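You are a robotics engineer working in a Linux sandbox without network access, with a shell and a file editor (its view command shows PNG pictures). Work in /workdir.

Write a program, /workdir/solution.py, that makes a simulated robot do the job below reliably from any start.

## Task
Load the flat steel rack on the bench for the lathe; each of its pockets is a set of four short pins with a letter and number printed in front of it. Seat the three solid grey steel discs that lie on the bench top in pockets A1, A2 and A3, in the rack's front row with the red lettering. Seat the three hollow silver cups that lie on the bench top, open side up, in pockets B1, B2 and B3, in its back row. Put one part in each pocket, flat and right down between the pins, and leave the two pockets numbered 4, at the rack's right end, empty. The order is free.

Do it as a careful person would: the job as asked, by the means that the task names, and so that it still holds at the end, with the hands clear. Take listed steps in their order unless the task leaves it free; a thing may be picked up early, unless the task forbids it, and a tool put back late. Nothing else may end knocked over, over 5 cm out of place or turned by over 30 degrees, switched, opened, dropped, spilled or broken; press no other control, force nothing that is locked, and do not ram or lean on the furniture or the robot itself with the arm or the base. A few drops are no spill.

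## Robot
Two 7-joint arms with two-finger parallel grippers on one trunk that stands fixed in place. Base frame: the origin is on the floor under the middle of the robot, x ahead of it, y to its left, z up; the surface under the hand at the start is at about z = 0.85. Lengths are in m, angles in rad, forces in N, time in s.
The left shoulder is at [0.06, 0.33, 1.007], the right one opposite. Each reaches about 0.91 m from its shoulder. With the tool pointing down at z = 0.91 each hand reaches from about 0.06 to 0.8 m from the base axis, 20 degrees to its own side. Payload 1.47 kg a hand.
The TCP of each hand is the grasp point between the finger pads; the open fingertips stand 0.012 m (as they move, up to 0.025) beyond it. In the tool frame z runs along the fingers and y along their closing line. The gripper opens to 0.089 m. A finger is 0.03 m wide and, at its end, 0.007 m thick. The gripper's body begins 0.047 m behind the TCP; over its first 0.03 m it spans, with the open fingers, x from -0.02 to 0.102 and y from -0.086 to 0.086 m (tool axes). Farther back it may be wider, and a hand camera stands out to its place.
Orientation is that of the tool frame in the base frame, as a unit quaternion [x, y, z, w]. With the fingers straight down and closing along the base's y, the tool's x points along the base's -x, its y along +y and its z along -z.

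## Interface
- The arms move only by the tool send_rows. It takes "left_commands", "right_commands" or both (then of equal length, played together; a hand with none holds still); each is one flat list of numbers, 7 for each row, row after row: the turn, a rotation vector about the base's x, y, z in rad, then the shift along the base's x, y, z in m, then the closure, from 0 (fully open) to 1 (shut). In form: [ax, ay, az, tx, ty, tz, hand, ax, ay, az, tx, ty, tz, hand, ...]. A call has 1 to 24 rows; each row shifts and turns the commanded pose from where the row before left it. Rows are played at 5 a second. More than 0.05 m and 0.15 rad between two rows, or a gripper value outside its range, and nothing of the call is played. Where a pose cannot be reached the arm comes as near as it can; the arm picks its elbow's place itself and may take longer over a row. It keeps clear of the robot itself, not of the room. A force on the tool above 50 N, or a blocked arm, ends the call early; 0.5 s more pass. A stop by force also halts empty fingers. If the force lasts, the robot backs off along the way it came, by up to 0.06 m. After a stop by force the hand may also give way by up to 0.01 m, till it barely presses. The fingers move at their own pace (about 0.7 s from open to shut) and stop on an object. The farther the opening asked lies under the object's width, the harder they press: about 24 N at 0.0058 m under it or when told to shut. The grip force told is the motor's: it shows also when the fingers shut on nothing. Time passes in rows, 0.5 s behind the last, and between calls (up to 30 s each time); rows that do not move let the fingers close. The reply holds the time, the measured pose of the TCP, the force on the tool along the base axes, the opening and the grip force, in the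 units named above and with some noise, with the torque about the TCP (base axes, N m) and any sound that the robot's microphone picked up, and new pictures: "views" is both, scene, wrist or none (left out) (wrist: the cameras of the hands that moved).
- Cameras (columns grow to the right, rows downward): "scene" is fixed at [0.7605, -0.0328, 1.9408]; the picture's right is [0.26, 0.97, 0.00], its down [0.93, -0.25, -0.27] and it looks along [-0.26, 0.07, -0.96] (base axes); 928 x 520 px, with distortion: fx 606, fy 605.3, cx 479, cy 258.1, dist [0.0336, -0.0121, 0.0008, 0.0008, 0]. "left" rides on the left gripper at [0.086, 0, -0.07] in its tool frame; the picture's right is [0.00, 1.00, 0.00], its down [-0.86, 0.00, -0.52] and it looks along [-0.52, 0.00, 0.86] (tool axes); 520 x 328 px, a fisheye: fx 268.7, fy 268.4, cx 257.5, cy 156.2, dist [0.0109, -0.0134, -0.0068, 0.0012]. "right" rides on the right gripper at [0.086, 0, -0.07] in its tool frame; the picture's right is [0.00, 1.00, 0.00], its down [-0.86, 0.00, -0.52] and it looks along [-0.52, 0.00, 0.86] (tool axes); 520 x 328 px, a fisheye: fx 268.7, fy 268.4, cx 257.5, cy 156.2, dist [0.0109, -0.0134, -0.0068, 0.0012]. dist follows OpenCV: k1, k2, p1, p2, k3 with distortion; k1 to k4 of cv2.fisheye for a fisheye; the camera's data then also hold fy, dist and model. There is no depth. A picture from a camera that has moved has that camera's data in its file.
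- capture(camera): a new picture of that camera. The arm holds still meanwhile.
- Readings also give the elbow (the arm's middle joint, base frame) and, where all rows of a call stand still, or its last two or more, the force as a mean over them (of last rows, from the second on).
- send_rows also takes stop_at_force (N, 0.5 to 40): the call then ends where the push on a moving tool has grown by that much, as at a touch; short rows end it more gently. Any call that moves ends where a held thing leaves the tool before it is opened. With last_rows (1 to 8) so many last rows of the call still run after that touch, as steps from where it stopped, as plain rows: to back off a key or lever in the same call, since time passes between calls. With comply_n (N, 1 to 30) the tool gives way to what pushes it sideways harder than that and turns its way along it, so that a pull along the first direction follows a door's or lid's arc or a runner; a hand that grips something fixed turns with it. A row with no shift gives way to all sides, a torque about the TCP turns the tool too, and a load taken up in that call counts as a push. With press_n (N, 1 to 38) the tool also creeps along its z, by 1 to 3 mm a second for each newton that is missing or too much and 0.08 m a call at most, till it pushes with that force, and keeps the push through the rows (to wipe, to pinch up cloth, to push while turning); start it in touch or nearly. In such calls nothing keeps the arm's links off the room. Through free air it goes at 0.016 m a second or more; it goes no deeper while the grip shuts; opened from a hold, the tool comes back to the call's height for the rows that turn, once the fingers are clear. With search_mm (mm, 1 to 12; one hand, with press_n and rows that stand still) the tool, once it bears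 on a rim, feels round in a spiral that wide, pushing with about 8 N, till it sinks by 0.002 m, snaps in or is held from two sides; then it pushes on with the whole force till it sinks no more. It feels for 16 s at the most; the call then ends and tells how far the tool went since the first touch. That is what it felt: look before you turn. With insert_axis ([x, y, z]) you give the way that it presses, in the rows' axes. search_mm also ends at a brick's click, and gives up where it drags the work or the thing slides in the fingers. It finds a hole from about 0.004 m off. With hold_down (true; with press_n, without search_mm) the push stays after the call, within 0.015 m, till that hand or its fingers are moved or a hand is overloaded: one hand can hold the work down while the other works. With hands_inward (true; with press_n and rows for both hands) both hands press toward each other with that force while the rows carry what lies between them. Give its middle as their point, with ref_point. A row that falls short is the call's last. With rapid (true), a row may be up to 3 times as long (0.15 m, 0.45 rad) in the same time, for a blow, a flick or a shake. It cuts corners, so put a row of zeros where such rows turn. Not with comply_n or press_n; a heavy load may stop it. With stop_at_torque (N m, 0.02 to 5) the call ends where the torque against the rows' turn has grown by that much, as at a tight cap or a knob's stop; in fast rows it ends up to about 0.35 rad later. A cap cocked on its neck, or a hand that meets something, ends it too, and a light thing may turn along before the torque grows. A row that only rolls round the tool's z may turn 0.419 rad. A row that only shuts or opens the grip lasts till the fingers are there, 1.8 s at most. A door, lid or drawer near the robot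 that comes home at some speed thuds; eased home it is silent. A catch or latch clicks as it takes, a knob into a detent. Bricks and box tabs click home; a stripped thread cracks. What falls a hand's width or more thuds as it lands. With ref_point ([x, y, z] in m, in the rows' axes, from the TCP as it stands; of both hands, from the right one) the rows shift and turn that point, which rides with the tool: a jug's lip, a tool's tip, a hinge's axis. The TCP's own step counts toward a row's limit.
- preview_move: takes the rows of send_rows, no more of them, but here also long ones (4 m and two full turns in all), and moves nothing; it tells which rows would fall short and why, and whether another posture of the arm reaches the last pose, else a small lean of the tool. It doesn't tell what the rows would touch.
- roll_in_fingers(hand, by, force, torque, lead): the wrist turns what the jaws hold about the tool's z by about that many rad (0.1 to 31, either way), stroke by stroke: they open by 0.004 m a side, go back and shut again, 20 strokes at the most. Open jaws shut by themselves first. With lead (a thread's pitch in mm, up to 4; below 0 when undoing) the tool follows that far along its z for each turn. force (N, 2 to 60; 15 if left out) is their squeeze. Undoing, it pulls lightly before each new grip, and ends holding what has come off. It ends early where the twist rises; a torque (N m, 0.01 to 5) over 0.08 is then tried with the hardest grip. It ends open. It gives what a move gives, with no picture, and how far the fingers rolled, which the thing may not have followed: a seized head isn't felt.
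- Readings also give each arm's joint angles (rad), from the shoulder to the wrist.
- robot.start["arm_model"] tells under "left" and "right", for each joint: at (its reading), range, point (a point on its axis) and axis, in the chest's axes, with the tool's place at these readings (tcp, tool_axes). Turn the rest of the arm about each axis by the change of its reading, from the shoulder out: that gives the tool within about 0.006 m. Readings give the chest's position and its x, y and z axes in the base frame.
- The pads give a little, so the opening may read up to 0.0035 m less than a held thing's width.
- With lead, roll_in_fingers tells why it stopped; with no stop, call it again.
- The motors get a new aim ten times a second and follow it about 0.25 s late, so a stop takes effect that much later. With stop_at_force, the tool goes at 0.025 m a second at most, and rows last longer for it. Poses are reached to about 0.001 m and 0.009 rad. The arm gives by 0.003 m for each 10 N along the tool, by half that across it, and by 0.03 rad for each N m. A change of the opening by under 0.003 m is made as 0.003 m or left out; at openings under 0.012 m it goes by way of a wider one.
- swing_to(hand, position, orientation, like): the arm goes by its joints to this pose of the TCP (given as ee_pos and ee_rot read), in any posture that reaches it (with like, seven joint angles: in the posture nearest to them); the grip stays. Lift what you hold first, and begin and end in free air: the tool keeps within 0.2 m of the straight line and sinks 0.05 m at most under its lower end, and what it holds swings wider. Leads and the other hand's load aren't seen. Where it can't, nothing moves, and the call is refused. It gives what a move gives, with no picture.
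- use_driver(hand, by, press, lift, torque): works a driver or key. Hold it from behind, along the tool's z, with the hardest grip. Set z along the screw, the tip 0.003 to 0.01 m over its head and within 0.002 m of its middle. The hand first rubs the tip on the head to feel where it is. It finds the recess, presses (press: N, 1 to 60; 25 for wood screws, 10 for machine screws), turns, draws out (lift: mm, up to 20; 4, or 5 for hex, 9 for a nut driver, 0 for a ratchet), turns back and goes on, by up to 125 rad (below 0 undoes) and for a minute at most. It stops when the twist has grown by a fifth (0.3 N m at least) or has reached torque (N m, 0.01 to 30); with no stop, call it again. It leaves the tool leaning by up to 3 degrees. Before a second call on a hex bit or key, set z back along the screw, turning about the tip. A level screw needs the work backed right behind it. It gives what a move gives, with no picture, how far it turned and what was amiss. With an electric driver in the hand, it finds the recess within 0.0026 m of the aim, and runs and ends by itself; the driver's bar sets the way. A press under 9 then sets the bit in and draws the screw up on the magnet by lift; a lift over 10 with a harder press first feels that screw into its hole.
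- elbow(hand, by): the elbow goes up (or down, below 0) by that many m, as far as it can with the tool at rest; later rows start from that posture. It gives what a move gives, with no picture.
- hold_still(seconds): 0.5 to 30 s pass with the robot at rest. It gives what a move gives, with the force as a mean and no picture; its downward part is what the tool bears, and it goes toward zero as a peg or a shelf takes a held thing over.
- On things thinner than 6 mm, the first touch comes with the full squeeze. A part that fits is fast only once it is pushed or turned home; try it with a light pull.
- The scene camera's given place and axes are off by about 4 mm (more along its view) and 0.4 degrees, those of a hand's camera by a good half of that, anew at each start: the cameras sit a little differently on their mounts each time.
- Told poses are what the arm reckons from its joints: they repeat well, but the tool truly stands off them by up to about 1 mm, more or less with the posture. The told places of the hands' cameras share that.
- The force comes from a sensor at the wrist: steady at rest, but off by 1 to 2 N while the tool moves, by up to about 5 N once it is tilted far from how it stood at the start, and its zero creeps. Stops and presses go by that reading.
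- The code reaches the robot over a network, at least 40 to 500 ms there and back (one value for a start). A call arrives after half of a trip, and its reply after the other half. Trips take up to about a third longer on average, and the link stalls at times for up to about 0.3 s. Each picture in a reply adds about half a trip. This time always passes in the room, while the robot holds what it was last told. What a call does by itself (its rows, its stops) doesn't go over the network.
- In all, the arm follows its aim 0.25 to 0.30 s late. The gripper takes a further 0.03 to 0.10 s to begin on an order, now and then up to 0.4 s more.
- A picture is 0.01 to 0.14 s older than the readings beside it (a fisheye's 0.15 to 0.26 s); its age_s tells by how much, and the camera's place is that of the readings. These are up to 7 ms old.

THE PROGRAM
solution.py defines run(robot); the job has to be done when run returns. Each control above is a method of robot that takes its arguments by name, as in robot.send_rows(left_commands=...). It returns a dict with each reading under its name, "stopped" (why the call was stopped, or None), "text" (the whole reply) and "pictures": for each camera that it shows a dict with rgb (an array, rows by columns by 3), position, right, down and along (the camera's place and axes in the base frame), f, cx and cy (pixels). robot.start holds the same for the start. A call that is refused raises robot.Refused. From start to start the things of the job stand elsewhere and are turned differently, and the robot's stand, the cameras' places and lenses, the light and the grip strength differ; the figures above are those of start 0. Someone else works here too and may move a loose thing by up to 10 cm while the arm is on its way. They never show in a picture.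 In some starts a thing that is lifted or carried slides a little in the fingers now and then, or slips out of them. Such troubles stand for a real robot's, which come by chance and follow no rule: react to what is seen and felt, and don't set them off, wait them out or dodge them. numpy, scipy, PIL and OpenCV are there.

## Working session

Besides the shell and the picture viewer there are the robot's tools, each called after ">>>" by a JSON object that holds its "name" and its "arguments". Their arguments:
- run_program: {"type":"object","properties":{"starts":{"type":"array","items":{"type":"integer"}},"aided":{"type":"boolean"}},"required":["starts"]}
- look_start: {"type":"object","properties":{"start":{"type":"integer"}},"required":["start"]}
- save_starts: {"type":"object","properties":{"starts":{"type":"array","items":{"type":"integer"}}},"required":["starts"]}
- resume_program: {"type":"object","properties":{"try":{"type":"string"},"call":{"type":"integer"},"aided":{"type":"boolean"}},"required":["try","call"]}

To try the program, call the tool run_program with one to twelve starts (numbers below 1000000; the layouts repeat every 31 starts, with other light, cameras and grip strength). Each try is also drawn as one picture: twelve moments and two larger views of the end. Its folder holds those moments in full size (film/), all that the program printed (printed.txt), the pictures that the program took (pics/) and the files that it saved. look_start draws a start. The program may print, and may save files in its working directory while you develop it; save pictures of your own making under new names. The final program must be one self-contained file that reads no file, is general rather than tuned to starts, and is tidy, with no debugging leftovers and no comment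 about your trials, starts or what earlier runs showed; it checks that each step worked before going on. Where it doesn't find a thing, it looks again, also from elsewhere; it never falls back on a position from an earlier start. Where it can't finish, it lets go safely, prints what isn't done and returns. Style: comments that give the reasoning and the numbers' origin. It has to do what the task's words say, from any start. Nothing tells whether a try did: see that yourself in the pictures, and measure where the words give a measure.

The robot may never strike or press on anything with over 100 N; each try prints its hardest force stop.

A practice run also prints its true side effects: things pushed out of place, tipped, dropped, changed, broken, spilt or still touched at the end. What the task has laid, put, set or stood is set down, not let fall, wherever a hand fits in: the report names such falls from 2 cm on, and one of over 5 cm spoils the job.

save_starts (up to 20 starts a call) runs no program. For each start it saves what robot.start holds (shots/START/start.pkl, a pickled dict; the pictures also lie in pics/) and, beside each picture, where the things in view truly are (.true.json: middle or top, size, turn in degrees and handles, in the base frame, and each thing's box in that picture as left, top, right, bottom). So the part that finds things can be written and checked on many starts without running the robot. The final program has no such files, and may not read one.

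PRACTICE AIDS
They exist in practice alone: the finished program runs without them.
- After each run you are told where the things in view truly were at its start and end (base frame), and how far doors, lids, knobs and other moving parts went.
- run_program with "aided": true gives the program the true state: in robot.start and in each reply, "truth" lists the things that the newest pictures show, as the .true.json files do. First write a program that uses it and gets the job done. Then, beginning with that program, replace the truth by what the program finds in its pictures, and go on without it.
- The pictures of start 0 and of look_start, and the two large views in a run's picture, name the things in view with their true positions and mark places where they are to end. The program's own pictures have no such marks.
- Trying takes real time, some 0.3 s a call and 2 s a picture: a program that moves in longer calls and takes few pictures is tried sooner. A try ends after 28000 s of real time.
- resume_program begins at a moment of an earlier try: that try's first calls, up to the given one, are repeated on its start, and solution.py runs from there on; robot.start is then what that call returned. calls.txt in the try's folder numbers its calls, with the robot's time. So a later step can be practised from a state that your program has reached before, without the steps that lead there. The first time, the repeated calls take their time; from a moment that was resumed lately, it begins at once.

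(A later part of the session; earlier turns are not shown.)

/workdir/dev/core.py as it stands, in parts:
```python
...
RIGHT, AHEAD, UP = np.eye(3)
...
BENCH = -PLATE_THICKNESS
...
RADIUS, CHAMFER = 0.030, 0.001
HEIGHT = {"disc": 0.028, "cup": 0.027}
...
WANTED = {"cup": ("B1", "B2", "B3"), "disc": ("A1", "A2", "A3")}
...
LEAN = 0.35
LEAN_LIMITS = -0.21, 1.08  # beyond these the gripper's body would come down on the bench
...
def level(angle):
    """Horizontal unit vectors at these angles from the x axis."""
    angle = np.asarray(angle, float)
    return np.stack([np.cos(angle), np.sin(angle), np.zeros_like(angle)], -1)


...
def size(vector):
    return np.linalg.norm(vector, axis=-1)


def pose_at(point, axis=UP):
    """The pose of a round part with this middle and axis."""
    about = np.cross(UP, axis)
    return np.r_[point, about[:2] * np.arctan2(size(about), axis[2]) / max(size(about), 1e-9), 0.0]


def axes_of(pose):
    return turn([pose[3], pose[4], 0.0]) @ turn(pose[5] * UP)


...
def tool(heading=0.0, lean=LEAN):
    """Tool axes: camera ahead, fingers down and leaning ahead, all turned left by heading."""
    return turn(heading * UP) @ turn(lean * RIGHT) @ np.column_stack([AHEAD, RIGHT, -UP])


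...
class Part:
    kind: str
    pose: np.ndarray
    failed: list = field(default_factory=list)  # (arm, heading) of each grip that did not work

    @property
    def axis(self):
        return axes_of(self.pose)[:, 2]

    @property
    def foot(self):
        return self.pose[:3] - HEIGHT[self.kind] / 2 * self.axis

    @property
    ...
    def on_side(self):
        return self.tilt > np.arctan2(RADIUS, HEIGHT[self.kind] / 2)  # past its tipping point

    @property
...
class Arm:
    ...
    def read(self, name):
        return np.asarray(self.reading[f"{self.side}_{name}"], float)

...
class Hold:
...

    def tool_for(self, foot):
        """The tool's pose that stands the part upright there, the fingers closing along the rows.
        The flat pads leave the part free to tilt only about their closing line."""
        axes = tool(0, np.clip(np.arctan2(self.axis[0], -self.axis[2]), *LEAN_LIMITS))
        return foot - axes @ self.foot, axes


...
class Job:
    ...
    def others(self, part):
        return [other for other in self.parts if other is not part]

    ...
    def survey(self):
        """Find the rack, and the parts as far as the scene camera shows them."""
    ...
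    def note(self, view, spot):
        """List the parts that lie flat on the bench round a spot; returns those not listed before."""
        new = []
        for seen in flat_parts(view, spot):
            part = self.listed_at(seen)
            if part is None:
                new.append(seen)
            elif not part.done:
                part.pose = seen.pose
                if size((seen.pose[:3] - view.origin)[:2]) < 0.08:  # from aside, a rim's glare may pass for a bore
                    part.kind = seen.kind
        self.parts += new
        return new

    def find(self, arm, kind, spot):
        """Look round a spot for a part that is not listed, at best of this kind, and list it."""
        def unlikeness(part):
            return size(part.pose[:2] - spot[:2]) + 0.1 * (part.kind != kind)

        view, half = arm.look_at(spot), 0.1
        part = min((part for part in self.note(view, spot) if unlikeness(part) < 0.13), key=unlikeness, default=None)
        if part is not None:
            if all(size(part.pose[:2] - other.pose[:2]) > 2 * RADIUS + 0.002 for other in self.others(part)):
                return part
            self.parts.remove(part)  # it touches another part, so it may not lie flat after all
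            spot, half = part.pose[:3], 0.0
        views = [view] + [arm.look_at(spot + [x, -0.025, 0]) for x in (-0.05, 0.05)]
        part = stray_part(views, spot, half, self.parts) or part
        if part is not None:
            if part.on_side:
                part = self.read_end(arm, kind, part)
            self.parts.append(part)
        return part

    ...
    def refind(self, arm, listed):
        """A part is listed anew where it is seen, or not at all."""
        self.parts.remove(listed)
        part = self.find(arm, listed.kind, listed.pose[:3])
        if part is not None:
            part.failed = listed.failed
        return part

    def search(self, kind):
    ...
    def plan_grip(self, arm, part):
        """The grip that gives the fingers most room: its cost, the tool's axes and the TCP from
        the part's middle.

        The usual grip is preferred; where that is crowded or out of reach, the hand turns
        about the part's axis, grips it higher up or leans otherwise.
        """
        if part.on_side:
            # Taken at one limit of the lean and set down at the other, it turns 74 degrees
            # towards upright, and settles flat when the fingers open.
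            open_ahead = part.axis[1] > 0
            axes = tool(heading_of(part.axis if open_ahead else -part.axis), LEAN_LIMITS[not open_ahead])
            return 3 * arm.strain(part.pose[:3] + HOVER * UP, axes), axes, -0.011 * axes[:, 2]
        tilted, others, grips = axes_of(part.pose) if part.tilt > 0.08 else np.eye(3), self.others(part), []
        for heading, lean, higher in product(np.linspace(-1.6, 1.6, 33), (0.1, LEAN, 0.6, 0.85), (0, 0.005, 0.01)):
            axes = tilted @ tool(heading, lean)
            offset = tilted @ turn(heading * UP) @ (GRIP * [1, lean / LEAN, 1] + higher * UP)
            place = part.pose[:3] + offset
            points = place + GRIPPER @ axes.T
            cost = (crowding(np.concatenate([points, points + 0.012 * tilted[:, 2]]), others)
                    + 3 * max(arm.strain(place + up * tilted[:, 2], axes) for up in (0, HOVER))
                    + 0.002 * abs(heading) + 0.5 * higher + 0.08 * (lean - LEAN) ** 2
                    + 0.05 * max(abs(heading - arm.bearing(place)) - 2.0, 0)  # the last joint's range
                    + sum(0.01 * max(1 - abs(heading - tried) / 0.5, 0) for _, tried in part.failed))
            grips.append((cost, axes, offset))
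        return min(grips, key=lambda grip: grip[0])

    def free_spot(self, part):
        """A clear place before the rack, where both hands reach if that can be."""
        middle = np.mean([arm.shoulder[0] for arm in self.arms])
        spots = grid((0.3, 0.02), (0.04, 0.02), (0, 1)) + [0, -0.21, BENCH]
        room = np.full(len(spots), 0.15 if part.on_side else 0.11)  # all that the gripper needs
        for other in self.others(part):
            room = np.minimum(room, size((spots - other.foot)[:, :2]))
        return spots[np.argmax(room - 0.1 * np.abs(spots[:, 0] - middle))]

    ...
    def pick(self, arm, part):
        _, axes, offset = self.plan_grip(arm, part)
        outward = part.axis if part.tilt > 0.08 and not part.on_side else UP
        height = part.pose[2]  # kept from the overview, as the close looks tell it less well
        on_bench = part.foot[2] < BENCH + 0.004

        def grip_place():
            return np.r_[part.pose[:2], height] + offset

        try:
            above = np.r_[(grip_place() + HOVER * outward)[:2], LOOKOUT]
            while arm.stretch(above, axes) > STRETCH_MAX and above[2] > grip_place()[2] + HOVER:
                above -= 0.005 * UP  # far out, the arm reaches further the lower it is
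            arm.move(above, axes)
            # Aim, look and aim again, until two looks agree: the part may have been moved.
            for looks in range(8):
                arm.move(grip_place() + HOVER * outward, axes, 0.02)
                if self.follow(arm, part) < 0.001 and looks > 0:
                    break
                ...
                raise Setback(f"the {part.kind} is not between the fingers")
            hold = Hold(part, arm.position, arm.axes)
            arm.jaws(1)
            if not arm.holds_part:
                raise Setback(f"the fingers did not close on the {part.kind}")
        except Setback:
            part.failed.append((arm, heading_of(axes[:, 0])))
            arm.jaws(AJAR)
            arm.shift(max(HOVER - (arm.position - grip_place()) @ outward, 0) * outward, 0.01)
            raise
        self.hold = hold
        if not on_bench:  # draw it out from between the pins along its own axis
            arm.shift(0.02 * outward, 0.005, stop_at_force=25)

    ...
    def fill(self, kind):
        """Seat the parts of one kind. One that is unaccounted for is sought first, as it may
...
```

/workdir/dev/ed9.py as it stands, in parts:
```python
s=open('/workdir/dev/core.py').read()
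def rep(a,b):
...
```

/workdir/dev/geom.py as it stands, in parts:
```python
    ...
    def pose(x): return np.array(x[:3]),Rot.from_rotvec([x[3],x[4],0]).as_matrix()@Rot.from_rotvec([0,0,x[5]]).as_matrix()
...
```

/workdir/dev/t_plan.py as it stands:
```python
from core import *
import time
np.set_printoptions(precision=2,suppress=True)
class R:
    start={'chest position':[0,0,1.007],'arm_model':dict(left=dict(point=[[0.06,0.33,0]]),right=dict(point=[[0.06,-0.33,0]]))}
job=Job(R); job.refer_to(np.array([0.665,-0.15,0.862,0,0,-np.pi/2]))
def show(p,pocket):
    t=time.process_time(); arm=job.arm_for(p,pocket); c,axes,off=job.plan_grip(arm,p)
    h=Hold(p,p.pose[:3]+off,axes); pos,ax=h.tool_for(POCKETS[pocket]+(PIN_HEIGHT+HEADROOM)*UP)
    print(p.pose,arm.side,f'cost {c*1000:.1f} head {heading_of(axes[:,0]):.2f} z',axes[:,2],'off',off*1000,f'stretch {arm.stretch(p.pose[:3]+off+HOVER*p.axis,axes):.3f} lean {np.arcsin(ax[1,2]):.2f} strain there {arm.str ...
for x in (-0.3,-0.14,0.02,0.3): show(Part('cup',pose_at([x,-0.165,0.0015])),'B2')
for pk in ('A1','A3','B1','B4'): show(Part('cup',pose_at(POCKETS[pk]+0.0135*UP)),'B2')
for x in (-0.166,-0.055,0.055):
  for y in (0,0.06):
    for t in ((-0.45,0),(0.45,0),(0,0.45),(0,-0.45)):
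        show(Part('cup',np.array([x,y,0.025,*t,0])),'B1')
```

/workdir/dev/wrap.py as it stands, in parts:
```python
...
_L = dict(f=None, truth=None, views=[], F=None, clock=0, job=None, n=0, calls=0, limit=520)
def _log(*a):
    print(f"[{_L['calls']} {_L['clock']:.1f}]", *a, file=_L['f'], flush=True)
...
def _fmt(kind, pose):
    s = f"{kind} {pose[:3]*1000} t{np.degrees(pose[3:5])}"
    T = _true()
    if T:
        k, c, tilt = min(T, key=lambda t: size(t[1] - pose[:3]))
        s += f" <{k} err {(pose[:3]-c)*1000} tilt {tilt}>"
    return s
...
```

```bash
cd /workdir; for r in runs/014_* runs/015_*; do echo "$r: stray $(grep -c stray_part $r/log.txt) search $(grep -c 'search ended' $r/log.txt) fitNone $(grep -c 'fit_rack None' $r/log.txt) minlocate $(grep ' locate ' $r/log.txt | awk '{print $4}' | sort -n | head -6 | tr '\n' ' ') | stops $(grep -o "stopped in row[^']*" $r/log.txt | grep -v 'left the tool' | sed 's/[0-9.]\+/N/g' | sort | uniq -c | cut -c1-90 | tr '\n' ';')"; done
```

```text
runs/014_start10: stray 0 search 0 fitNone 0 minlocate 0.10 0.63 0.66 0.67 0.67 0.67  | stops       6 stopped in row N (right hand): the force on the tool changed by as much as was ask;
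runs/014_start11: stray 0 search 0 fitNone 0 minlocate 0.12 0.66 0.66 0.66 0.67 0.67  | stops       2 stopped in row N (left hand): the force on the tool changed by as much as was aske;      4 stopped in row N (right hand): the force on the tool changed by as much as was ask;
runs/014_start13: stray 0 search 0 fitNone 0 minlocate 0.63 0.67 0.68 0.69 0.70 0.70  | stops       2 stopped in row N (left hand): the force on the tool changed by as much as was aske;      4 stopped in row N (right hand): the force on the tool changed by as much as was ask;
runs/014_start4: stray 0 search 0 fitNone 0 minlocate 0.06 0.60 0.63 0.63 0.65 0.65  | stops       6 stopped in row N (right hand): the force on the tool changed by as much as was ask;
runs/014_start7: stray 0 search 1 fitNone 0 minlocate 0.06 0.65 0.67 0.68 0.68 0.69  | stops       3 stopped in row N (left hand): the force on the tool changed by as much as was aske;      3 stopped in row N (right hand): the force on the tool changed by as much as was ask;
runs/014_start8: stray 0 search 1 fitNone 0 minlocate 0.63 0.70 0.70 0.71 0.71 0.71  | stops       6 stopped in row N (right hand): the force on the tool changed by as much as was ask;
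runs/015_start14: stray 0 search 0 fitNone 0 minlocate 0.67 0.68 0.70 0.70 0.70 0.70  | stops       2 stopped in row N (left hand): the force on the tool changed by as much as was aske;      4 stopped in row N (right hand): the force on the tool changed by as much as was ask;
runs/015_start15: stray 1 search 0 fitNone 0 minlocate 0.65 0.71 0.72 0.72 0.73 0.73  | stops       6 stopped in row N (right hand): the force on the tool changed by as much as was ask;
runs/015_start16: stray 0 search 0 fitNone 0 minlocate 0.23 0.58 0.65 0.65 0.66 0.68  | stops       6 stopped in row N (right hand): the force on the tool changed by as much as was ask;
runs/015_start17: stray 1 search 0 fitNone 0 minlocate 0.65 0.66 0.68 0.68 0.70 0.70  | stops       2 stopped in row N (left hand): the force on the tool changed by as much as was aske;      3 stopped in row N (right hand): the force on the tool changed by as much as was ask;
runs/015_start18: stray 0 search 0 fitNone 0 minlocate 0.63 0.67 0.67 0.68 0.71 0.71  | stops       6 stopped in row N (right hand): the force on the tool changed by as much as was ask;
runs/015_start19: stray 0 search 0 fitNone 0 minlocate 0.09 0.64 0.68 0.69 0.69 0.69  | stops       6 stopped in row N (right hand): the force on the tool changed by as much as was ask;
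runs/015_start20: stray 0 search 0 fitNone 0 minlocate 0.58 0.63 0.64 0.64 0.64 0.65  | stops       1 stopped in row N (left hand): the force on the tool changed by as much as was aske;      5 stopped in row N (right hand): the force on the tool changed by as much as was ask;
runs/015_start22: stray 0 search 0 fitNone 0 minlocate 0.65 0.69 0.70 0.70 0.71 0.71  | stops       2 stopped in row N (left hand): the force on the tool changed by as much as was aske;      4 stopped in row N (right hand): the force on the tool changed by as much as was ask;
runs/015_start23: stray 0 search 0 fitNone 0 minlocate 0.10 0.63 0.63 0.66 0.66 0.66  | stops       6 stopped in row N (right hand): the force on the tool changed by as much as was ask;
runs/015_start24: stray 0 search 1 fitNone 0 minlocate 0.65 0.67 0.68 0.69 0.69 0.70  | stops       6 stopped in row N (right hand): the force on the tool changed by as much as was ask;
runs/015_start25: stray 3 search 0 fitNone 0 minlocate 0.10 0.65 0.68 0.69 0.69 0.71  | stops       6 stopped in row N (right hand): the force on the tool changed by as much as was ask;
runs/015_start26: stray 0 search 0 fitNone 0 minlocate 0.06 0.61 0.66 0.66 0.66 0.67  | stops       4 stopped in row N (left hand): the force on the tool changed by as much as was aske;      2 stopped in row N (right hand): the force on the tool changed by as much as was ask;
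```

```bash
cd /workdir; cp dev/core.py dev/core_v7.py; cat > dev/ed10.py <<'E'
s=open('/workdir/dev/core.py').read()
def rep(a,b):
    global s
    assert s.count(a)==1,(s.count(a),a)
    s=s.replace(a,b)
rep("""    about = np.cross(UP, axis)
    return np.r_[point, about[:2] * np.arctan2(size(about), axis[2]) / max(size(about), 1e-9), 0.0]
""","""    return np.r_[point, np.arctan2(size(axis[:2]), axis[2]) * level(np.arctan2(axis[0], -axis[1]))]
""")
rep("""    failed: list = field(default_factory=list)  # (arm, heading) of each grip that did not work
""","""    failed: list = field(default_factory=list)  # (arm, heading) of each grip that did not work
    handled: bool = False
""")
rep("""        return self.tilt > np.arctan2(RADIUS, HEIGHT[self.kind] / 2)  # past its tipping point
""","""        return abs(np.tan(self.tilt)) > RADIUS / (HEIGHT[self.kind] / 2)  # past its tipping point

    @property
    def upside_down(self):
        return self.axis[2] < 0 and not self.on_side

    @property
    def upward(self):
        \"\"\"The way to lift it: straight up, or along its axis where it lies propped up.\"\"\"
        return UP if self.on_side or np.sin(self.tilt) < 0.08 else self.axis * np.sign(self.axis[2])
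""")
rep("""    def tool_for(self, foot):
        \"\"\"The tool's pose that stands the part upright there, the fingers closing along the rows.
        The flat pads leave the part free to tilt only about their closing line.\"\"\"
        axes = tool(0, np.clip(np.arctan2(self.axis[0], -self.axis[2]), *LEAN_LIMITS))
        return foot - axes @ self.foot, axes
""","""    def tool_for(self, place):
        \"\"\"The tool's pose that stands the part there as upright as can be, the fingers closing
        along the rows. The flat pads leave the part free to tilt only about their closing line.\"\"\"
        axes = tool(0, np.clip(np.arctan2(self.axis[0], -self.axis[2]), *LEAN_LIMITS))
        part = Part(self.kind, pose_at(place, axes @ self.axis))
        return place + (part.foot[2] - part.lowest) * UP - axes @ self.foot, axes
""")
rep("""            elif not part.done:
                part.pose = seen.pose
""","""            elif not part.done and not part.upside_down:
                part.pose = seen.pose
""")
rep("""            part.failed = listed.failed
        return part
""","""            part.failed, part.handled = listed.failed, listed.handled
            discs = [other for other in self.parts if other.kind == "disc"]
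            if listed.kind == "cup" and listed.handled and part in discs and len(discs) > len(WANTED["disc"]):
                # One disc too many where a cup has fallen: that is the cup, upside down.
                part.kind, part.pose = "cup", pose_at(part.pose[:3], -part.axis)
        return part
""")
rep("""        if part.on_side:
            # Taken at one limit of the lean and set down at the other, it turns 74 degrees
            # towards upright, and settles flat when the fingers open.
""","""        # Taken at one limit of the lean and set down at the other, a part turns by 74 degrees. When
        # the fingers open it settles on its side if it was upside down, or else on its foot.
        usual = LEAN_LIMITS[0] if part.upside_down else LEAN
        if part.on_side:
""")
rep("""        tilted, others, grips = axes_of(part.pose) if part.tilt > 0.08 else np.eye(3), self.others(part), []
        for heading, lean, higher in product(np.linspace(-1.6, 1.6, 33), (0.1, LEAN, 0.6, 0.85), (0, 0.005, 0.01)):
""","""        tilted, others, grips = axes_of(pose_at(part.foot, part.upward)), self.others(part), []
        for heading, lean, higher in product(np.linspace(-1.6, 1.6, 33), (0.1, usual, 0.6, 0.85), (0, 0.005, 0.01)):
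""")
rep("0.08 * (lean - LEAN) ** 2","0.08 * (lean - usual) ** 2")
rep("0.15 if part.on_side else 0.11)  # all that the gripper needs","0.15 if part.tilt > 1 else 0.11)  # the gripper needs more to turn a part")
rep("""        outward = part.axis if part.tilt > 0.08 and not part.on_side else UP
        height = part.pose[2]  # kept from the overview, as the close looks tell it less well
        on_bench = part.foot[2] < BENCH + 0.004
""","""        # These are kept from the overview, as the close looks tell them less well.
        height, upward, on_bench = part.pose[2], part.upward, part.lowest < BENCH + 0.004 and part.tilt < 0.08
""")
s=s.replace("outward)","upward)").replace("* outward","* upward").replace("@ outward","@ upward")
rep("""        self.hold = hold
""","""        self.hold, part.handled = hold, True
""")
open('/workdir/dev/core.py','w').write(s)
E
python3 dev/ed10.py; grep -n "outward" dev/core.py; cd dev; export OMP_NUM_THREADS=1 OPENBLAS_NUM_THREADS=1; cat >> t_plan.py <<'E'
print('flipped')
for x,y,z in ((-0.2,-0.15,0.0015),(0,-0.14,0.0015),(0,-0.3,0.0015),(-0.055,-0.05,0.0135),(-0.165,0.05,0.0135)):
    p=Part('cup',pose_at([x,y,z],-UP)); print(p.axis,p.on_side,p.upside_down,p.upward,p.lowest); show(p,'B2')
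for a in (UP,-UP,RIGHT,AHEAD,np.array([.3,-.4,.5])/size(np.array([.3,-.4,.5]))): print(a,Part('cup',pose_at([0,0,0],a)).axis)
E
python3 t_plan.py | (head -12; echo; tail -17)
```

```text
755:# fingertip, the fingers flaring outward, and the underside of the body.
[-0.3  -0.17  0.   -0.    0.    0.  ] right cost 0.0 head -0.00 z [ 0.    0.34 -0.94] off [ 0. -5. 15.] stretch 0.536 lean 0.35 strain there 0.000 1.1s
[-0.14 -0.17  0.   -0.    0.    0.  ] right cost 0.0 head -0.00 z [ 0.    0.34 -0.94] off [ 0. -5. 15.] stretch 0.420 lean 0.35 strain there 0.000 1.1s
[ 0.02 -0.17  0.   -0.    0.    0.  ] right cost 0.0 head -0.00 z [ 0.    0.34 -0.94] off [ 0. -5. 15.] stretch 0.336 lean 0.35 strain there 0.000 1.2s
[ 0.3  -0.17  0.   -0.    0.    0.  ] right cost 0.0 head -0.00 z [ 0.    0.34 -0.94] off [ 0. -5. 15.] stretch 0.322 lean 0.35 strain there 0.000 1.1s
[-0.17 -0.05  0.01 -0.    0.    0.  ] right cost 5.6 head -0.00 z [ 0.    0.34 -0.94] off [ 0. -5. 15.] stretch 0.524 lean 0.35 strain there 0.000 1.3s
[ 0.05 -0.05  0.01 -0.    0.    0.  ] right cost 5.6 head -0.00 z [ 0.    0.34 -0.94] off [ 0. -5. 15.] stretch 0.431 lean 0.35 strain there 0.000 1.3s
[-0.17  0.05  0.01 -0.    0.    0.  ] right cost 5.6 head -0.00 z [ 0.    0.34 -0.94] off [ 0. -5. 15.] stretch 0.605 lean 0.35 strain there 0.000 1.1s
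[ 0.17  0.05  0.01 -0.    0.    0.  ] right cost 5.6 head -0.00 z [ 0.    0.34 -0.94] off [ 0. -5. 15.] stretch 0.511 lean 0.35 strain there 0.000 1.2s
[-0.17  0.    0.03 -0.45  0.    0.  ] left cost 9.6 head 0.08 z [-0.06  0.15 -0.99] off [ 0.86  1.02 21.72] stretch 0.623 lean 0.60 strain there 0.000 1.5s
[-0.17  0.    0.03  0.45  0.    0.  ] left cost 6.2 head -0.00 z [ 0.    0.72 -0.7 ] off [  0.   -11.03  11.33] stretch 0.449 lean 0.35 strain there 0.000 1.6s
[-0.17  0.    0.03  0.    0.45  0.  ] right cost 6.4 head 1.61 z [-0.72 -0.01 -0.7 ] off [11.02  0.15 11.33] stretch 0.556 lean 0.35 strain there 0.000 1.4s
[-0.17  0.    0.03  0.   -0.45  0.  ] left cost 6.4 head -1.61 z [ 0.72 -0.01 -0.7 ] off [-11.02   0.15  11.33] stretch 0.549 lean 0.35 strain there 0.000 1.1s
```

```bash
cd /workdir; sed -i 's/part.upward, part.lowest < BENCH + 0.004 and part.tilt < 0.08/part.upward, part.foot[2] < BENCH + 0.004/' dev/core.py; cd dev; export OMP_NUM_THREADS=1 OPENBLAS_NUM_THREADS=1; python3 t_plan.py | sed -n '/flipped/,$p'; cat > flip.py <<'E'

# ======================= DEV FLIP TEST =======================
_L['limit'] = 330
_flips = [2]
_refind = Job.refind
def _lying(self, arm, listed):
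    part = _refind(self, arm, listed)
    caller = _tb.extract_stack()[-2].name
    if part is not None and _flips[0] > 0 and caller == 'load' and (_flips[0] == 2 or part.on_side):
        _flips[0] -= 1
        part.pose = pose_at(part.pose[:3], -part.axis); _log('LIE', _fmt(part.kind, part.pose))
    _log('refind', part and _fmt(part.kind, part.pose))
    return part
Job.refind = _lying
def _w(self):
    self.survey(); self.fill('cup')
Job.work = _w
E
cd ..; cat dev/core.py dev/wrap.py dev/flip.py > solution.py; python3 -c "import solution"
```

```text
flipped
[ 0. -0. -1.] False True [0. 0. 1.] -0.012000000000000004
[-0.2  -0.15  0.    3.14 -0.    0.  ] right cost 0.6 head -0.30 z [-0.06 -0.2  -0.98] off [ 0.89  2.87 15.  ] stretch 0.555 lean 1.08 strain there 0.000 0.8s
[ 0. -0. -1.] False True [0. 0. 1.] -0.012000000000000004
[ 0.   -0.14  0.    3.14 -0.    0.  ] right cost 0.0 head -0.00 z [ 0.   -0.21 -0.98] off [ 0.  3. 15.] stretch 0.483 lean 1.08 strain there 0.000 0.8s
[ 0. -0. -1.] False True [0. 0. 1.] -0.012000000000000004
[ 0.   -0.3   0.    3.14 -0.    0.  ] right cost 0.0 head -0.00 z [ 0.   -0.21 -0.98] off [ 0.  3. 15.] stretch 0.338 lean 1.08 strain there 0.000 0.8s
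[ 0. -0. -1.] False True [0. 0. 1.] -3.469446951953614e-18
[-0.06 -0.05  0.01  3.14 -0.    0.  ] right cost 5.3 head -0.00 z [ 0.   -0.21 -0.98] off [ 0.  3. 15.] stretch 0.587 lean 1.08 strain there 0.000 0.8s
[ 0. -0. -1.] False True [0. 0. 1.] -3.469446951953614e-18
[-0.17  0.05  0.01  3.14 -0.    0.  ] left cost 29.5 head 1.60 z [ 0.21  0.01 -0.98] off [-3.   -0.09 15.  ] stretch 0.632 lean 1.08 strain there 0.000 0.8s
[0. 0. 1.] [0. 0. 1.]
[-0. -0. -1.] [ 0. -0. -1.]
[1. 0. 0.] [ 1. -0.  0.]
[0. 1. 0.] [0. 1. 0.]
[ 0.42 -0.57  0.71] [ 0.42 -0.57  0.71]
```

>>> {"name": "run_program", "arguments": {"starts": [8,13], "aided": true}}

```text
start 8: the program crashed; ended at 855 s after 330 calls; force stops 0; side effects: none; picture: runs/016_start8/film.png
truly, at the start (base frame, m): turned bearing cup middle [0.45, 0.1, 0.863], turned -90.0 degrees; rack pocket b1 top [0.665, -0.035, 0.862], turned -90.0 degrees; turned bearing cup middle [0.45, -0.06, 0.863], turned -90.0 degrees; rack pocket b2 top [0.665, -0.145, 0.862], turned -90.0 degrees; turned bearing cup middle [0.45, -0.22, 0.863], turned -90.0 degrees; rack pocket b3 top [0.665, -0.255, 0.862], turned -90.0 degrees; steel billet middle [0.339, 0.024, 0.864], turned 104.0 degrees; rack pocket a1 top [0.565, -0.035, 0.862], turned -90.0 degrees; steel billet middle [0.267, -0.17, 0.864], turned 151.0 degrees; rack pocket a2 top [0.565, -0.145, 0.862], turned -90.0 degrees; steel billet middle [0.452, -0.466, 0.864], turned 73.0 degrees; rack pocket a3 top [0.565, -0.255, 0.862], turned -90.0 degrees; gauge plunger middle [0.625, -0.57, 1.06], slid to -0.0 (shut 0.0, open 0.08); parts scale tare button middle [0.539, 0.105, 0.869], slid to -0.0 (shut 0.0, open 0.002); parts scale middle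 [0.625, 0.16, 0.859], turned -90.0 degrees; bore plug gauge middle [0.79, -0.38, 0.907], turned -90.0 degrees
truly, at the end (base frame, m): turned bearing cup middle [0.666, -0.035, 0.875], turned -90.0 degrees; rack pocket b1 top [0.665, -0.035, 0.862], turned -90.0 degrees; turned bearing cup middle [0.666, -0.144, 0.875], turned -90.0 degrees; rack pocket b2 top [0.665, -0.145, 0.862], turned -90.0 degrees; turned bearing cup middle [0.427, -0.223, 0.88], turned -88.0 degrees; rack pocket b3 top [0.665, -0.255, 0.862], turned -90.0 degrees; steel billet middle [0.339, 0.024, 0.864], turned 104.0 degrees; rack pocket a1 top [0.565, -0.035, 0.862], turned -90.0 degrees; steel billet middle [0.267, -0.17, 0.864], turned 151.0 degrees; rack pocket a2 top [0.565, -0.145, 0.862], turned -90.0 degrees; steel billet middle [0.452, -0.466, 0.864], turned 73.0 degrees; rack pocket a3 top [0.565, -0.255, 0.862], turned -90.0 degrees; parts scale tare button middle [0.539, 0.105, 0.869], slid to -0.0 (shut 0.0, open 0.002); parts scale middle [0.625, 0.16, 0.859], turned -90.0 degrees; coolant sample beaker middle [0.775, 0.06, 0.888], turned -90.0 degrees; job card middle [0.795, -0.13, 0.85], turned -93.0 degrees
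truly, parts that move: gauge plunger slides from 0 (shut) to 80 (open) mm: -0 at the start, -0 to -0 on the way, -0 at the end; parts scale tare button slides from 0 (shut) to 2 (open) mm: -0 at the start, -0 to -0 on the way, -0 at the end; left bench drawer slides from 0 (shut) to 380 (open) mm: 0 at the start, 0 to 0 on the way, 0 at the end; right bench drawer slides from 0 (shut) to 380 (open) mm: 0 at the start, 0 to 0 on the way, 0 at the end; spray bottle trigger turns from 0 (shut) to 20 (open) degrees: -0 at the start, -0 to -0 on the way, -0 at the end; press ram slides from 0 (shut) to 72 (open) mm: -0 at the start, -0 to -0 on the way, -0 at the end
Trying again: the cup has to be laid down and taken anew to go into B3
Trying again: the cup is no longer where it was seen
Trying again: the cup is no longer where it was seen
Trying again: the cup is no longer where it was seen
Trying again: the cup is no longer where it was seen
Trying again: the cup is no longer where it was seen
Trying again: the cup is no longer where it was seen
Traceback (most recent call last):
  File "solution.py", line 1280, in run
    try: _run(_Robot(robot))
         ~~~~^^^^^^^^^^^^^^^
  File "solution.py", line 1194, in run
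    job.work()
    ~~~~~~~~^^
  File "solution.py", line 1299, in _w
    self.survey(); self.fill('cup')
                   ~~~~~~~~~^^^^^^^
  File "solution.py", line 1165, in fill
    worth_seeking = self.search(kind)
  File "solution.py", line 1251, in g
    try: r = f(*a, **k)
             ~^^^^^^^^^
  File "solution.py", line 932, in search
    self.find(self.nearest_arm(spot), kind, spot)
    ~~~~~~~~~^^^^^^^^^^^^^^^^^^^^^^^^^^^^^^^^^^^^
  File "solution.py", line 881, in find
    view, half = arm.look_at(spot), 0.1
                 ~~~~~~~~~~~^^^^^^
  File "solution.py", line 717, in look_at
    return self.look()
           ~~~~~~~~~^^
  File "solution.py", line 1251, in g
    try: r = f(*a, **k)
             ~^^^^^^^^^
  File "solution.py", line 705, in look
    self.rest()
    ~~~~~~~~~^^
  File "solution.py", line 701, in rest
    self.reading = self.robot.hold_still(seconds=0.5)
                   ~~~~~~~~~~~~~~~~~~~~~^^^^^^^^^^^^^
  File "solution.py", line 1234, in call
    if _L['calls'] > _L['limit']: raise RuntimeError('dev call limit')
                                  ^^^^^^^^^^^^^^^^^^^^^^^^^^^^^^^^^^^^
RuntimeError: dev call limit

start 13: the program ran to its end; ended at 319 s after 146 calls; force stops 0; side effects: none; picture: runs/016_start13/film.png
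truly, at the start (base frame, m): turned bearing cup middle [0.55, 0.2, 0.863], turned -90.0 degrees; rack pocket b1 top [0.765, 0.065, 0.862], turned -90.0 degrees; turned bearing cup middle [0.55, 0.04, 0.863], turned -90.0 degrees; rack pocket b2 top [0.765, -0.045, 0.862], turned -90.0 degrees; turned bearing cup middle [0.55, -0.12, 0.863], turned -90.0 degrees; rack pocket b3 top [0.765, -0.155, 0.862], turned -90.0 degrees; steel billet middle [0.451, 0.321, 0.864], turned -79.0 degrees; rack pocket a1 top [0.665, 0.065, 0.862], turned -90.0 degrees; steel billet middle [0.485, -0.264, 0.864], turned -88.0 degrees; rack pocket a2 top [0.665, -0.045, 0.862], turned -90.0 degrees; steel billet middle [0.511, -0.367, 0.864], turned 143.0 degrees; rack pocket a3 top [0.665, -0.155, 0.862], turned -90.0 degrees; parts scale tare button middle [0.639, 0.205, 0.869], slid to -0.0 (shut 0.0, open 0.002); gauge plunger middle [0.725, -0.47, 1.06], slid to -0.0 (shut 0.0, open 0.08)
truly, at the end (base frame, m): turned bearing cup middle [0.765, 0.064, 0.875], turned -90.0 degrees; rack pocket b1 top [0.765, 0.065, 0.862], turned -90.0 degrees; turned bearing cup middle [0.766, -0.045, 0.875], turned -90.0 degrees; rack pocket b2 top [0.765, -0.045, 0.862], turned -90.0 degrees; turned bearing cup middle [0.765, -0.155, 0.875], turned -62.0 degrees; rack pocket b3 top [0.765, -0.155, 0.862], turned -90.0 degrees; steel billet middle [0.451, 0.321, 0.864], turned -79.0 degrees; rack pocket a1 top [0.665, 0.065, 0.862], turned -90.0 degrees; steel billet middle [0.485, -0.264, 0.864], turned -88.0 degrees; rack pocket a2 top [0.665, -0.045, 0.862], turned -90.0 degrees; steel billet middle [0.511, -0.367, 0.864], turned 143.0 degrees; rack pocket a3 top [0.665, -0.155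, 0.862], turned -90.0 degrees
truly, parts that move: parts scale tare button slides from 0 (shut) to 2 (open) mm: -0 at the start, -0 to -0 on the way, -0 at the end; gauge plunger slides from 0 (shut) to 80 (open) mm: -0 at the start, -0 to -0 on the way, -0 at the end; left bench drawer slides from 0 (shut) to 380 (open) mm: 0 at the start, 0 to 0 on the way, 0 at the end; right bench drawer slides from 0 (shut) to 380 (open) mm: 0 at the start, 0 to 0 on the way, 0 at the end
Trying again: the cup keeps moving
Not done: disc in A1, disc in A2, disc in A3
```

```bash
cd /workdir; sed -n '/LIE/,$p' runs/016_start8/log.txt | cut -c1-200 | head -75; echo; sed -n '/LIE/,/SETBACK/p' runs/016_start13/log.txt | cut -c1-200 | grep -v rows | head -30
```

```text
[38 137.8] LIE cup [  19.9 -167.     1.6] t[180.  -0.] <cup err [-0.1 -2.   0.6] tilt 0>
[38 137.8] refind cup [  19.9 -167.     1.6] t[180.  -0.] <cup err [-0.1 -2.   0.6] tilt 0>
[38 137.8] plan_grip right cost 0.0 heading -0.00 z [  0.  -20.8 -97.8] offset [ 0.  3. 15.] (1.0s)
[39 141.3]    rows right 5  [0.4526, -0.2192, 0.9921] q [-0.3 -0.1  0.6  2.   0.1  1.4  0.2] F [0.0, -0.3, 0.0] 0.0768 0.0 
[40 142.7]    rows right 4  [0.4515, -0.2183, 0.9201] q [-0.3  0.   0.6  2.1  0.1  1.2  0.2] F [0.3, -0.1, -0.1] 0.0768 0.1 
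[42 143.8] look #9 right [  19.3 -164.5   58.6] (0.1s)
[42 143.8] locate 0.73 cup [  20.  -165.8    1.3] t[180.2   0. ] <cup err [-0.  -0.8  0.3] tilt 0> (0.1s)
[43 144.9]    rows right 1  [0.454, -0.2196, 0.9207] q [-0.3  0.   0.6  2.1  0.   1.2  0.2] F [0.2, -0.1, -0.1] 0.0768 0.0 
[45 146.0] look #10 right [  20.4 -162.1   58.6] (0.1s)
[45 146.0] locate 0.74 cup [  20.1 -164.7    1.2] t[179.8  -0. ] <cup err [0.1 0.3 0.2] tilt 0> (0.1s)
[46 147.0]    rows right 1  [0.454, -0.2195, 0.9206] q [-0.3  0.   0.6  2.1  0.   1.2  0.2] F [0.4, -0.1, 0.0] 0.0768 0.1 
[48 148.2] look #11 right [  20.5 -162.1   58.6] (0.1s)
[48 148.2] locate 0.71 cup [  20.2 -166.9   -0.2] t[180.1  -0. ] <cup err [ 0.2 -1.9 -1.2] tilt 0> (0.1s)
[49 149.3]    rows right 1  [0.4522, -0.2189, 0.9205] q [-0.3  0.   0.6  2.1  0.1  1.2  0.2] F [0.4, -0.1, 0.0] 0.0768 0.0 
[51 150.4] look #12 right [  19.9 -163.9   58.6] (0.1s)
[51 150.4] locate 0.73 cup [  19.8 -165.2    1.8] t[180.5   0. ] <cup err [-0.2 -0.2  0.8] tilt 0> (0.1s)
[52 151.5]    rows right 1  [0.4534, -0.2184, 0.9205] q [-0.3  0.   0.6  2.1  0.1  1.2  0.2] F [0.3, 0.1, -0.1] 0.0768 0.1 
[54 152.6] look #13 right [  19.6 -162.9   58.7] (0.1s)
[54 152.6] locate 0.74 cup [  20.  -165.8    1.4] t[180.7   0. ] <cup err [-0.  -0.8  0.4] tilt 0> (0.1s)
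[55 155.2]    rows right 9 {'stop_at_force': 6.0} [0.4536, -0.2182, 0.878] q [-0.3  0.1  0.6  2.2  0.   1.1  0.3] F [0.3, -0.2, 0.0] 0.0768 0.0 
[57 156.3] look #14 right [  19.3 -162.5   16.2] (0.1s)
[57 156.3] locate 0.70 cup [  20.3 -166.8    0.9] t[180.4   0. ] <cup err [ 0.3 -1.8 -0.1] tilt 0> (0.1s)
[58 158.3]    rows right 1  [0.4535, -0.2186, 0.8779] q [-0.3  0.1  0.6  2.2  0.   1.1  0.3] F [0.8, 0.1, 0.1] 0.0598 27.3 
[59 160.0]    rows right 5 {'stop_at_force': 25} [0.4538, -0.2187, 0.8982] q [-0.3  0.   0.6  2.2  0.   1.1  0.2] F [0.2, -0.1, -3.1] 0.0598 28.2 
[60 161.1] free_spot [  20. -190.  -12.] (0.0s)
[61 162.3]    rows right 3  [0.4539, -0.2189, 0.9225] q [-0.3  0.   0.6  2.1  0.   1.2  0.2] F [0.3, -0.1, -3.2] 0.0598 28.2 
[62 166.4]    rows right 10  [0.4257, -0.2176, 0.9337] q [ 0.5 -0.6 -0.1  2.9 -2.2  0.4  2.4] F [-0.4, -0.3, -4.0] 0.0598 27.8 
[63 169.7]    rows right 13 {'stop_at_force': 6.0} [0.4257, -0.2178, 0.8951] q [ 0.6 -0.4 -0.2  2.9 -2.4  0.6  2.6] F [-0.4, -0.6, -3.8] 0.0598 27.6 
[64 172.4]    rows right 13 {'stop_at_force': 6.0} [0.4258, -0.2173, 0.8902] q [ 0.6 -0.4 -0.2  2.9 -2.4  0.6  2.6] F [-0.5, -0.2, -2.8] 0.0598 27.3 !!["stopped in row 11 (right hand): the force on th
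[65 173.5]    rows right 1  [0.4261, -0.2173, 0.8905] q [ 0.6 -0.4 -0.2  2.9 -2.4  0.6  2.6] F [-0.3, -0.3, -0.6] 0.0765 0.0 
[66 174.9]    rows right 4  [0.4259, -0.2175, 0.9322] q [ 0.5 -0.6 -0.1  2.9 -2.2  0.4  2.4] F [0.0, -0.4, -1.2] 0.0768 0.0 
[67 176.1]    rows right 2  [0.4265, -0.2168, 0.9928] q [ 0.3 -0.8 -0.1  2.9 -1.9  0.3  2. ] F [-0.4, -0.3, -0.7] 0.0765 0.0 
[68 177.9]    rows right 6  [0.3837, -0.219, 0.9915] q [ 0.8 -0.8 -0.3  2.7 -0.5  0.9  0.7] F [0.1, -0.3, -0.1] 0.0768 0.0 
[70 179.0] look #15 right [  20.1 -232.1  129.5] (0.1s)
[70 179.0] flat_parts none (0.3s)
[71 180.5]    rows right 2  [0.359, -0.169, 0.9922] q [ 0.9 -0.7 -0.2  2.7 -0.4  1.   0.9] F [0.3, 0.2, -0.1] 0.0768 0.0 
[73 181.6] look #16 right [ -30.2 -257.2  130.1] (0.1s)
[74 183.2]    rows right 3  [0.3596, -0.2682, 0.9917] q [ 0.7 -1.  -0.4  2.8 -0.5  1.1  0.7] F [-0.1, 0.0, -0.3] 0.0768 0.0 
[76 184.2] look #17 right [  69.1 -256.5  129.6] (0.1s)
[76 184.2] stray_part disc [  22.9 -188.4   17.3] t[89.5  2. ] <cup err [-0.1 -0.4 -0.7] tilt 90> (56.8s)
[77 216.4]    rows right 3  [0.427, -0.2227, 0.9924] q [ 0.8 -0.6 -0.4  2.6 -0.5  0.9  0.7] F [-0.1, -0.2, -0.3] 0.0768 0.1 
[78 218.0]    rows right 5  [0.4282, -0.2218, 0.9519] q [ 1.  -0.1 -0.7  2.2 -0.   1.3  0.3] F [0.1, -0.1, 0.0] 0.0768 0.1 
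[80 219.1] look #18 right [  23.  -188.3   89.5] (0.1s)
[80 219.1] locate 0.79 disc [  22.9 -189.5   17.1] t[-91.7  -2.2] <cup err [-0.1 -1.5 -0.9] tilt 90> (0.1s)
[81 221.2]    rows right 2  [0.4283, -0.2216, 0.9918] q [ 1.  -0.2 -0.7  2.1 -0.1  1.4  0.3] F [0.2, -0.2, -0.1] 0.0768 0.0 
[81 221.2] read_end cup [  22.9 -188.4   17.3] t[89.5  2. ] <cup err [-0.1 -0.4 -0.7] tilt 90> (0.3s)
[81 221.2] refind cup [  22.9 -188.4   17.3] t[89.5  2. ] <cup err [-0.1 -0.4 -0.7] tilt 90>
[81 221.2] SETBACK load the cup has to be laid down and taken anew to go into B3
[81 221.2] next_move =========== cup [-140.5 -164.9    1.5] t[-0.  0.] <cup err [-0.5  0.1  0.5] tilt 0> -> B2 (0.0s)
[81 221.2] next_move =========== cup [-140.5 -164.9    1.5] t[-0.  0.] <cup err [-0.5  0.1  0.5] tilt 0> -> B2 (0.0s)
[81 221.2] plan_grip left cost 0.0 heading -0.00 z [  0.   34.3 -93.9] offset [ 0. -5. 15.] (1.2s)
[81 221.2] plan_grip right cost 0.0 heading -0.00 z [  0.   34.3 -93.9] offset [ 0. -5. 15.] (0.9s)
[82 225.9]    rows right 5  [0.3958, -0.0592, 0.9915] q [ 1.1 -0.3 -0.3  2.4 -0.4  0.9  1.1] F [0.1, -0.1, -0.2] 0.0768 0.0 
[84 226.9] look #19 right [-140.  -220.2  129.5] (0.1s)
[84 226.9] flat_parts 0.76 cup [-140.1 -164.9    1.6] t[-0.  0.] <cup err [-0.1  0.1  0.6] tilt 0>; 0.64 disc [-218.9 -264.8    2.1] t[-0.  0.] <disc err [ 5.1 11.2  0.1] tilt 0> (0.3s)
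[84 226.9] refind cup [-140.1 -164.9    1.6] t[-0.  0.] <cup err [-0.1  0.1  0.6] tilt 0>
[84 226.9] plan_grip right cost 0.0 heading -0.00 z [  0.   34.3 -93.9] offset [ 0. -5. 15.] (0.8s)
[85 230.0]    rows right 2  [0.4456, -0.0583, 0.9926] q [ 1.  -0.2 -0.3  2.3 -0.4  0.8  0.9] F [0.1, -0.2, -0.1] 0.0768 0.0 
[86 231.4]    rows right 4  [0.4463, -0.0593, 0.9196] q [ 1.  -0.1 -0.3  2.4 -0.4  0.6  1. ] F [0.2, 0.0, -0.1] 0.0765 0.1 
[88 232.5] look #20 right [-139.8 -169.7   58.1] (0.1s)
[88 232.5] locate 0.74 cup [-140.2 -166.2   -1.1] t[0.2 0.1] <cup err [-0.2 -1.2 -2.1] tilt 0> (0.3s)
[89 233.8]    rows right 1  [0.4441, -0.0587, 0.9208] q [ 1.  -0.1 -0.3  2.4 -0.4  0.6  1. ] F [0.0, -0.1, -0.2] 0.0768 0.2 
[91 234.8] look #21 right [-140.3 -171.6   58.8] (0.1s)
[91 234.8] locate 0.74 cup [-140.  -165.6    0.2] t[0.5 0.4] <cup err [ 0.  -0.6 -0.8] tilt 0> (0.1s)
[92 237.6]    rows right 9 {'stop_at_force': 6.0} [0.4453, -0.0588, 0.878] q [ 1.  -0.  -0.3  2.4 -0.5  0.5  1. ] F [0.1, -0.3, -0.1] 0.0765 0.1 
[94 238.7] look #22 right [-140.2 -170.7   16.2] (0.1s)
[94 238.7] locate 0.74 cup [-139.9 -165.8    0.9] t[0.4 0.2] <cup err [ 0.1 -0.8 -0.1] tilt 0> (1.9s)
[95 243.2]    rows right 1  [0.4453, -0.0589, 0.8783] q [ 1.  -0.  -0.3  2.4 -0.5  0.5  1. ] F [0.0, 0.9, -0.1] 0.0598 27.6 
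[96 244.6]    rows right 4  [0.4452, -0.0588, 0.9216] q [ 1.  -0.1 -0.3  2.4 -0.4  0.6  1. ] F [0.1, -0.3, -3.4] 0.0598 27.9 
[97 246.0]    rows right 4  [0.4609, -0.1434, 0.9225] q [ 0.9 -0.2 -0.5  2.5 -0.5  0.6  0.8] F [-0.2, -0.3, -3.4] 0.0598 27.8 
[98 248.5]    rows right 9  [0.663, -0.1433, 0.9215] q [ 0.8  0.4 -0.5  1.8  0.1  0.7  0.2] F [0.1, -0.4, -3.1] 0.0598 27.5 
[100 249.5] look #23 right [-55.4  46.4  59.2] (0.1s)
[100 249.5] locate 0.72 cup [-56.1  50.5  42.6] t[-0.6  0.6] <cup err [-0.1 -1.5 -2.4] tilt 1> (9.1s)
[100 249.5] fit_rack [ 0.2 -0.4 -1.2  1.7  3.2 -0.1] (0.0s)
[101 260.5]    rows right 1  [0.6613, -0.145, 0.9153] q [ 0.8  0.4 -0.5  1.8  0.1  0.6  0.2] F [0.2, -0.1, -3.1] 0.0598 27.7 

[15 61.2] LIE cup [  20.3 -165.4    1.6] t[180.  -0.] <cup err [ 0.3 -0.4  0.6] tilt 0>
[15 61.2] refind cup [  20.3 -165.4    1.6] t[180.  -0.] <cup err [ 0.3 -0.4  0.6] tilt 0>
[15 61.2] plan_grip right cost 0.0 heading -0.00 z [  0.  -20.8 -97.8] offset [ 0.  3. 15.] (1.0s)
[19 67.5] look #4 right [  19.9 -162.7   59.5] (0.2s)
[19 67.5] locate 0.67 cup [  19.8 -165.4   -0.3] t[180.1   0. ] <cup err [-0.2 -0.4 -1.3] tilt 0> (0.2s)
[22 70.2] look #5 right [  20.1 -162.6   58.2] (0.1s)
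[22 70.2] locate 0.64 cup [  20.1 -166.4   -2.2] t[180.6  -0. ] <cup err [ 0.1 -1.4 -3.2] tilt 0> (0.1s)
[25 72.7] look #6 right [  19.9 -163.6   58.2] (0.1s)
[25 72.7] locate 0.64 cup [  21.4 -172.3   -5. ] t[180.6  -0. ] <cup err [ 1.4 -7.3 -6. ] tilt 0> (0.1s)
[28 75.2] look #7 right [  21.7 -169.3   59.1] (0.1s)
[28 75.2] locate 0.68 cup [  21.1 -169.3   -7.1] t[180.7  -0. ] <cup err [ 1.1 -4.3 -8.1] tilt 0> (0.1s)
[31 77.7] look #8 right [  20.9 -166.    58.1] (0.1s)
[31 77.7] locate 0.66 cup [  20.7 -167.5   -4.1] t[180.9  -0. ] <cup err [ 0.7 -2.5 -5.1] tilt 0> (0.1s)
[34 80.1] look #9 right [  20.8 -164.9   59.2] (0.1s)
[34 80.1] locate 0.71 cup [  20.  -165.2   -0.6] t[180.7  -0. ] <cup err [-0.  -0.2 -1.6] tilt 0> (0.2s)
[37 82.7] look #10 right [  19.9 -161.6   58.1] (0.1s)
[37 82.7] locate 0.68 cup [  20.1 -166.3   -2.5] t[181.1  -0. ] <cup err [ 0.1 -1.3 -3.5] tilt 0> (0.1s)
[40 85.3] look #11 right [  19.7 -163.4   59.1] (0.1s)
[40 85.3] locate 0.67 cup [  19.9 -165.     0.2] t[180.7  -0. ] <cup err [-0.1 -0.  -0.8] tilt 0> (0.1s)
[42 87.6] SETBACK load the cup keeps moving
```

```bash
cd /workdir; grep -A12 "LIE" runs/016_start8/log.txt | cut -c1-200 | tail -14; grep -E "locate|SETBACK|plan_grip|read_end" runs/016_start8/log.txt | cut -c1-170 | sed -n '45,90p'
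```

```text
--
[181 424.5] LIE cup [  22.8 -187.9   17.3] t[-89.3  -2.5] <cup err [-0.2  0.1 -0.7] tilt 90>
[181 424.5] refind cup [  22.8 -187.9   17.3] t[-89.3  -2.5] <cup err [-0.2  0.1 -0.7] tilt 90>
[181 424.5] plan_grip right cost 0.0 heading 0.03 z [  0.6 -20.8 -97.8] offset [-0.1  2.3 10.8] (0.0s)
[182 425.4]    rows right 1  [0.4301, -0.2223, 0.9913] q [ 1.  -0.2 -0.7  2.1 -0.1  1.4  0.3] F [0.4, -0.1, 0.0] 0.0765 0.0 
[183 426.6]    rows right 3  [0.4308, -0.2214, 0.9319] q [ 1.  -0.1 -0.8  2.2 -0.   1.2  0.3] F [0.3, -0.2, 0.1] 0.0768 0.0 
[185 427.6] look #45 right [  22.2 -185.4   70.3] (0.1s)
[185 427.6] locate 0.46 cup [  22.9 -189.    17.2] t[-89.7  -2.5] <cup err [-0.1 -1.  -0.8] tilt 90> (0.6s)
[186 429.2]    rows right 1  [0.4298, -0.2221, 0.9321] q [ 1.  -0.1 -0.7  2.2 -0.   1.2  0.3] F [0.3, -0.1, 0.1] 0.0768 0.1 
[188 430.3] look #46 right [  23.  -186.2   70.2] (0.1s)
[188 430.3] locate 0.46 cup [  23.  -189.7   17.1] t[-89.8  -2.4] <cup err [-0.  -1.7 -0.9] tilt 90> (1.1s)
[189 434.0]    rows right 9 {'stop_at_force': 6.0} [0.4281, -0.2225, 0.8896] q [ 1.  -0.  -0.8  2.3  0.   1.1  0.2] F [0.3, 0.1, 0.1] 0.0765 0.2 
[191 435.1] look #47 right [  23.3 -188.    27.8] (0.1s)
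[191 435.1] locate 0.41 cup [  22.8 -185.3   18.6] t[-89.1  -2.4] <cup err [-0.2  2.7  0.6] tilt 90> (3.7s)
[181 424.5] read_end cup [  22.8 -187.9   17.3] t[90.6  2.6] <cup err [-0.2  0.1 -0.7] tilt 90> (0.2s)
[181 424.5] plan_grip right cost 0.0 heading 0.03 z [  0.6 -20.8 -97.8] offset [-0.1  2.3 10.8] (0.0s)
[185 427.6] locate 0.46 cup [  22.9 -189.    17.2] t[-89.7  -2.5] <cup err [-0.1 -1.  -0.8] tilt 90> (0.6s)
[188 430.3] locate 0.46 cup [  23.  -189.7   17.1] t[-89.8  -2.4] <cup err [-0.  -1.7 -0.9] tilt 90> (1.1s)
[191 435.1] locate 0.41 cup [  22.8 -185.3   18.6] t[-89.1  -2.4] <cup err [-0.2  2.7  0.6] tilt 90> (3.7s)
[193 441.4] SETBACK load the cup is no longer where it was seen
[193 441.4] plan_grip left cost 0.0 heading 0.03 z [  0.6 -20.8 -97.8] offset [-0.1  2.3 10.8] (0.0s)
[193 441.4] plan_grip right cost 0.0 heading 0.03 z [  0.6 -20.8 -97.8] offset [-0.1  2.3 10.8] (0.0s)
[197 445.4] plan_grip right cost 1.0 heading -0.50 z [-10.  -18.3 -97.8] offset [ 1.4  2.6 15. ] (0.9s)
[201 451.1] locate 0.32 cup [  25.4 -192.4    4.4] t[180.  -0.] <cup err [  2.4  -4.4 -13.6] tilt 90> (0.1s)
[203 453.1] SETBACK load the cup is no longer where it was seen
[203 453.1] plan_grip left cost 1.2 heading 0.60 z [ 11.8 -17.2 -97.8] offset [-1.7  2.5 15. ] (1.0s)
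[203 453.1] plan_grip right cost 1.2 heading 0.60 z [ 11.8 -17.2 -97.8] offset [-1.7  2.5 15. ] (0.9s)
[207 459.1] plan_grip right cost 1.2 heading 0.60 z [ 11.8 -17.2 -97.8] offset [-1.7  2.5 15. ] (0.9s)
[211 465.0] locate 0.32 cup [  29.1 -194.1    4.2] t[180.1   0. ] <cup err [  6.1  -6.1 -13.8] tilt 90> (0.1s)
[213 466.9] SETBACK load the cup is no longer where it was seen
[213 466.9] plan_grip left cost 4.0 heading 1.00 z [ 17.5 -11.3 -97.8] offset [-2.5  1.6 15. ] (0.9s)
[213 466.9] plan_grip right cost 2.0 heading -1.00 z [-17.5 -11.3 -97.8] offset [ 2.5  1.6 15. ] (0.9s)
[217 473.0] plan_grip right cost 2.0 heading -1.00 z [-17.5 -11.3 -97.8] offset [ 2.5  1.6 15. ] (0.9s)
[221 479.3] locate 0.27 cup [  28.5 -183.9    4.4] t[179.9   0. ] <cup err [  5.5   4.1 -13.6] tilt 90> (0.1s)
[223 481.2] SETBACK load the cup is no longer where it was seen
[223 481.2] plan_grip left cost 4.0 heading 1.00 z [ 17.5 -11.3 -97.8] offset [-2.5  1.6 15. ] (0.9s)
[223 481.2] plan_grip right cost 2.2 heading 1.10 z [ 18.6  -9.5 -97.8] offset [-2.7  1.4 15. ] (0.9s)
[227 487.7] plan_grip right cost 2.2 heading 1.10 z [ 18.6  -9.5 -97.8] offset [-2.7  1.4 15. ] (1.0s)
[231 494.5] locate 0.27 cup [  21.3 -199.4   -0.6] t[180.   0.] <cup err [ -1.7 -11.4 -18.6] tilt 90> (0.1s)
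[233 496.4] SETBACK load the cup is no longer where it was seen
```

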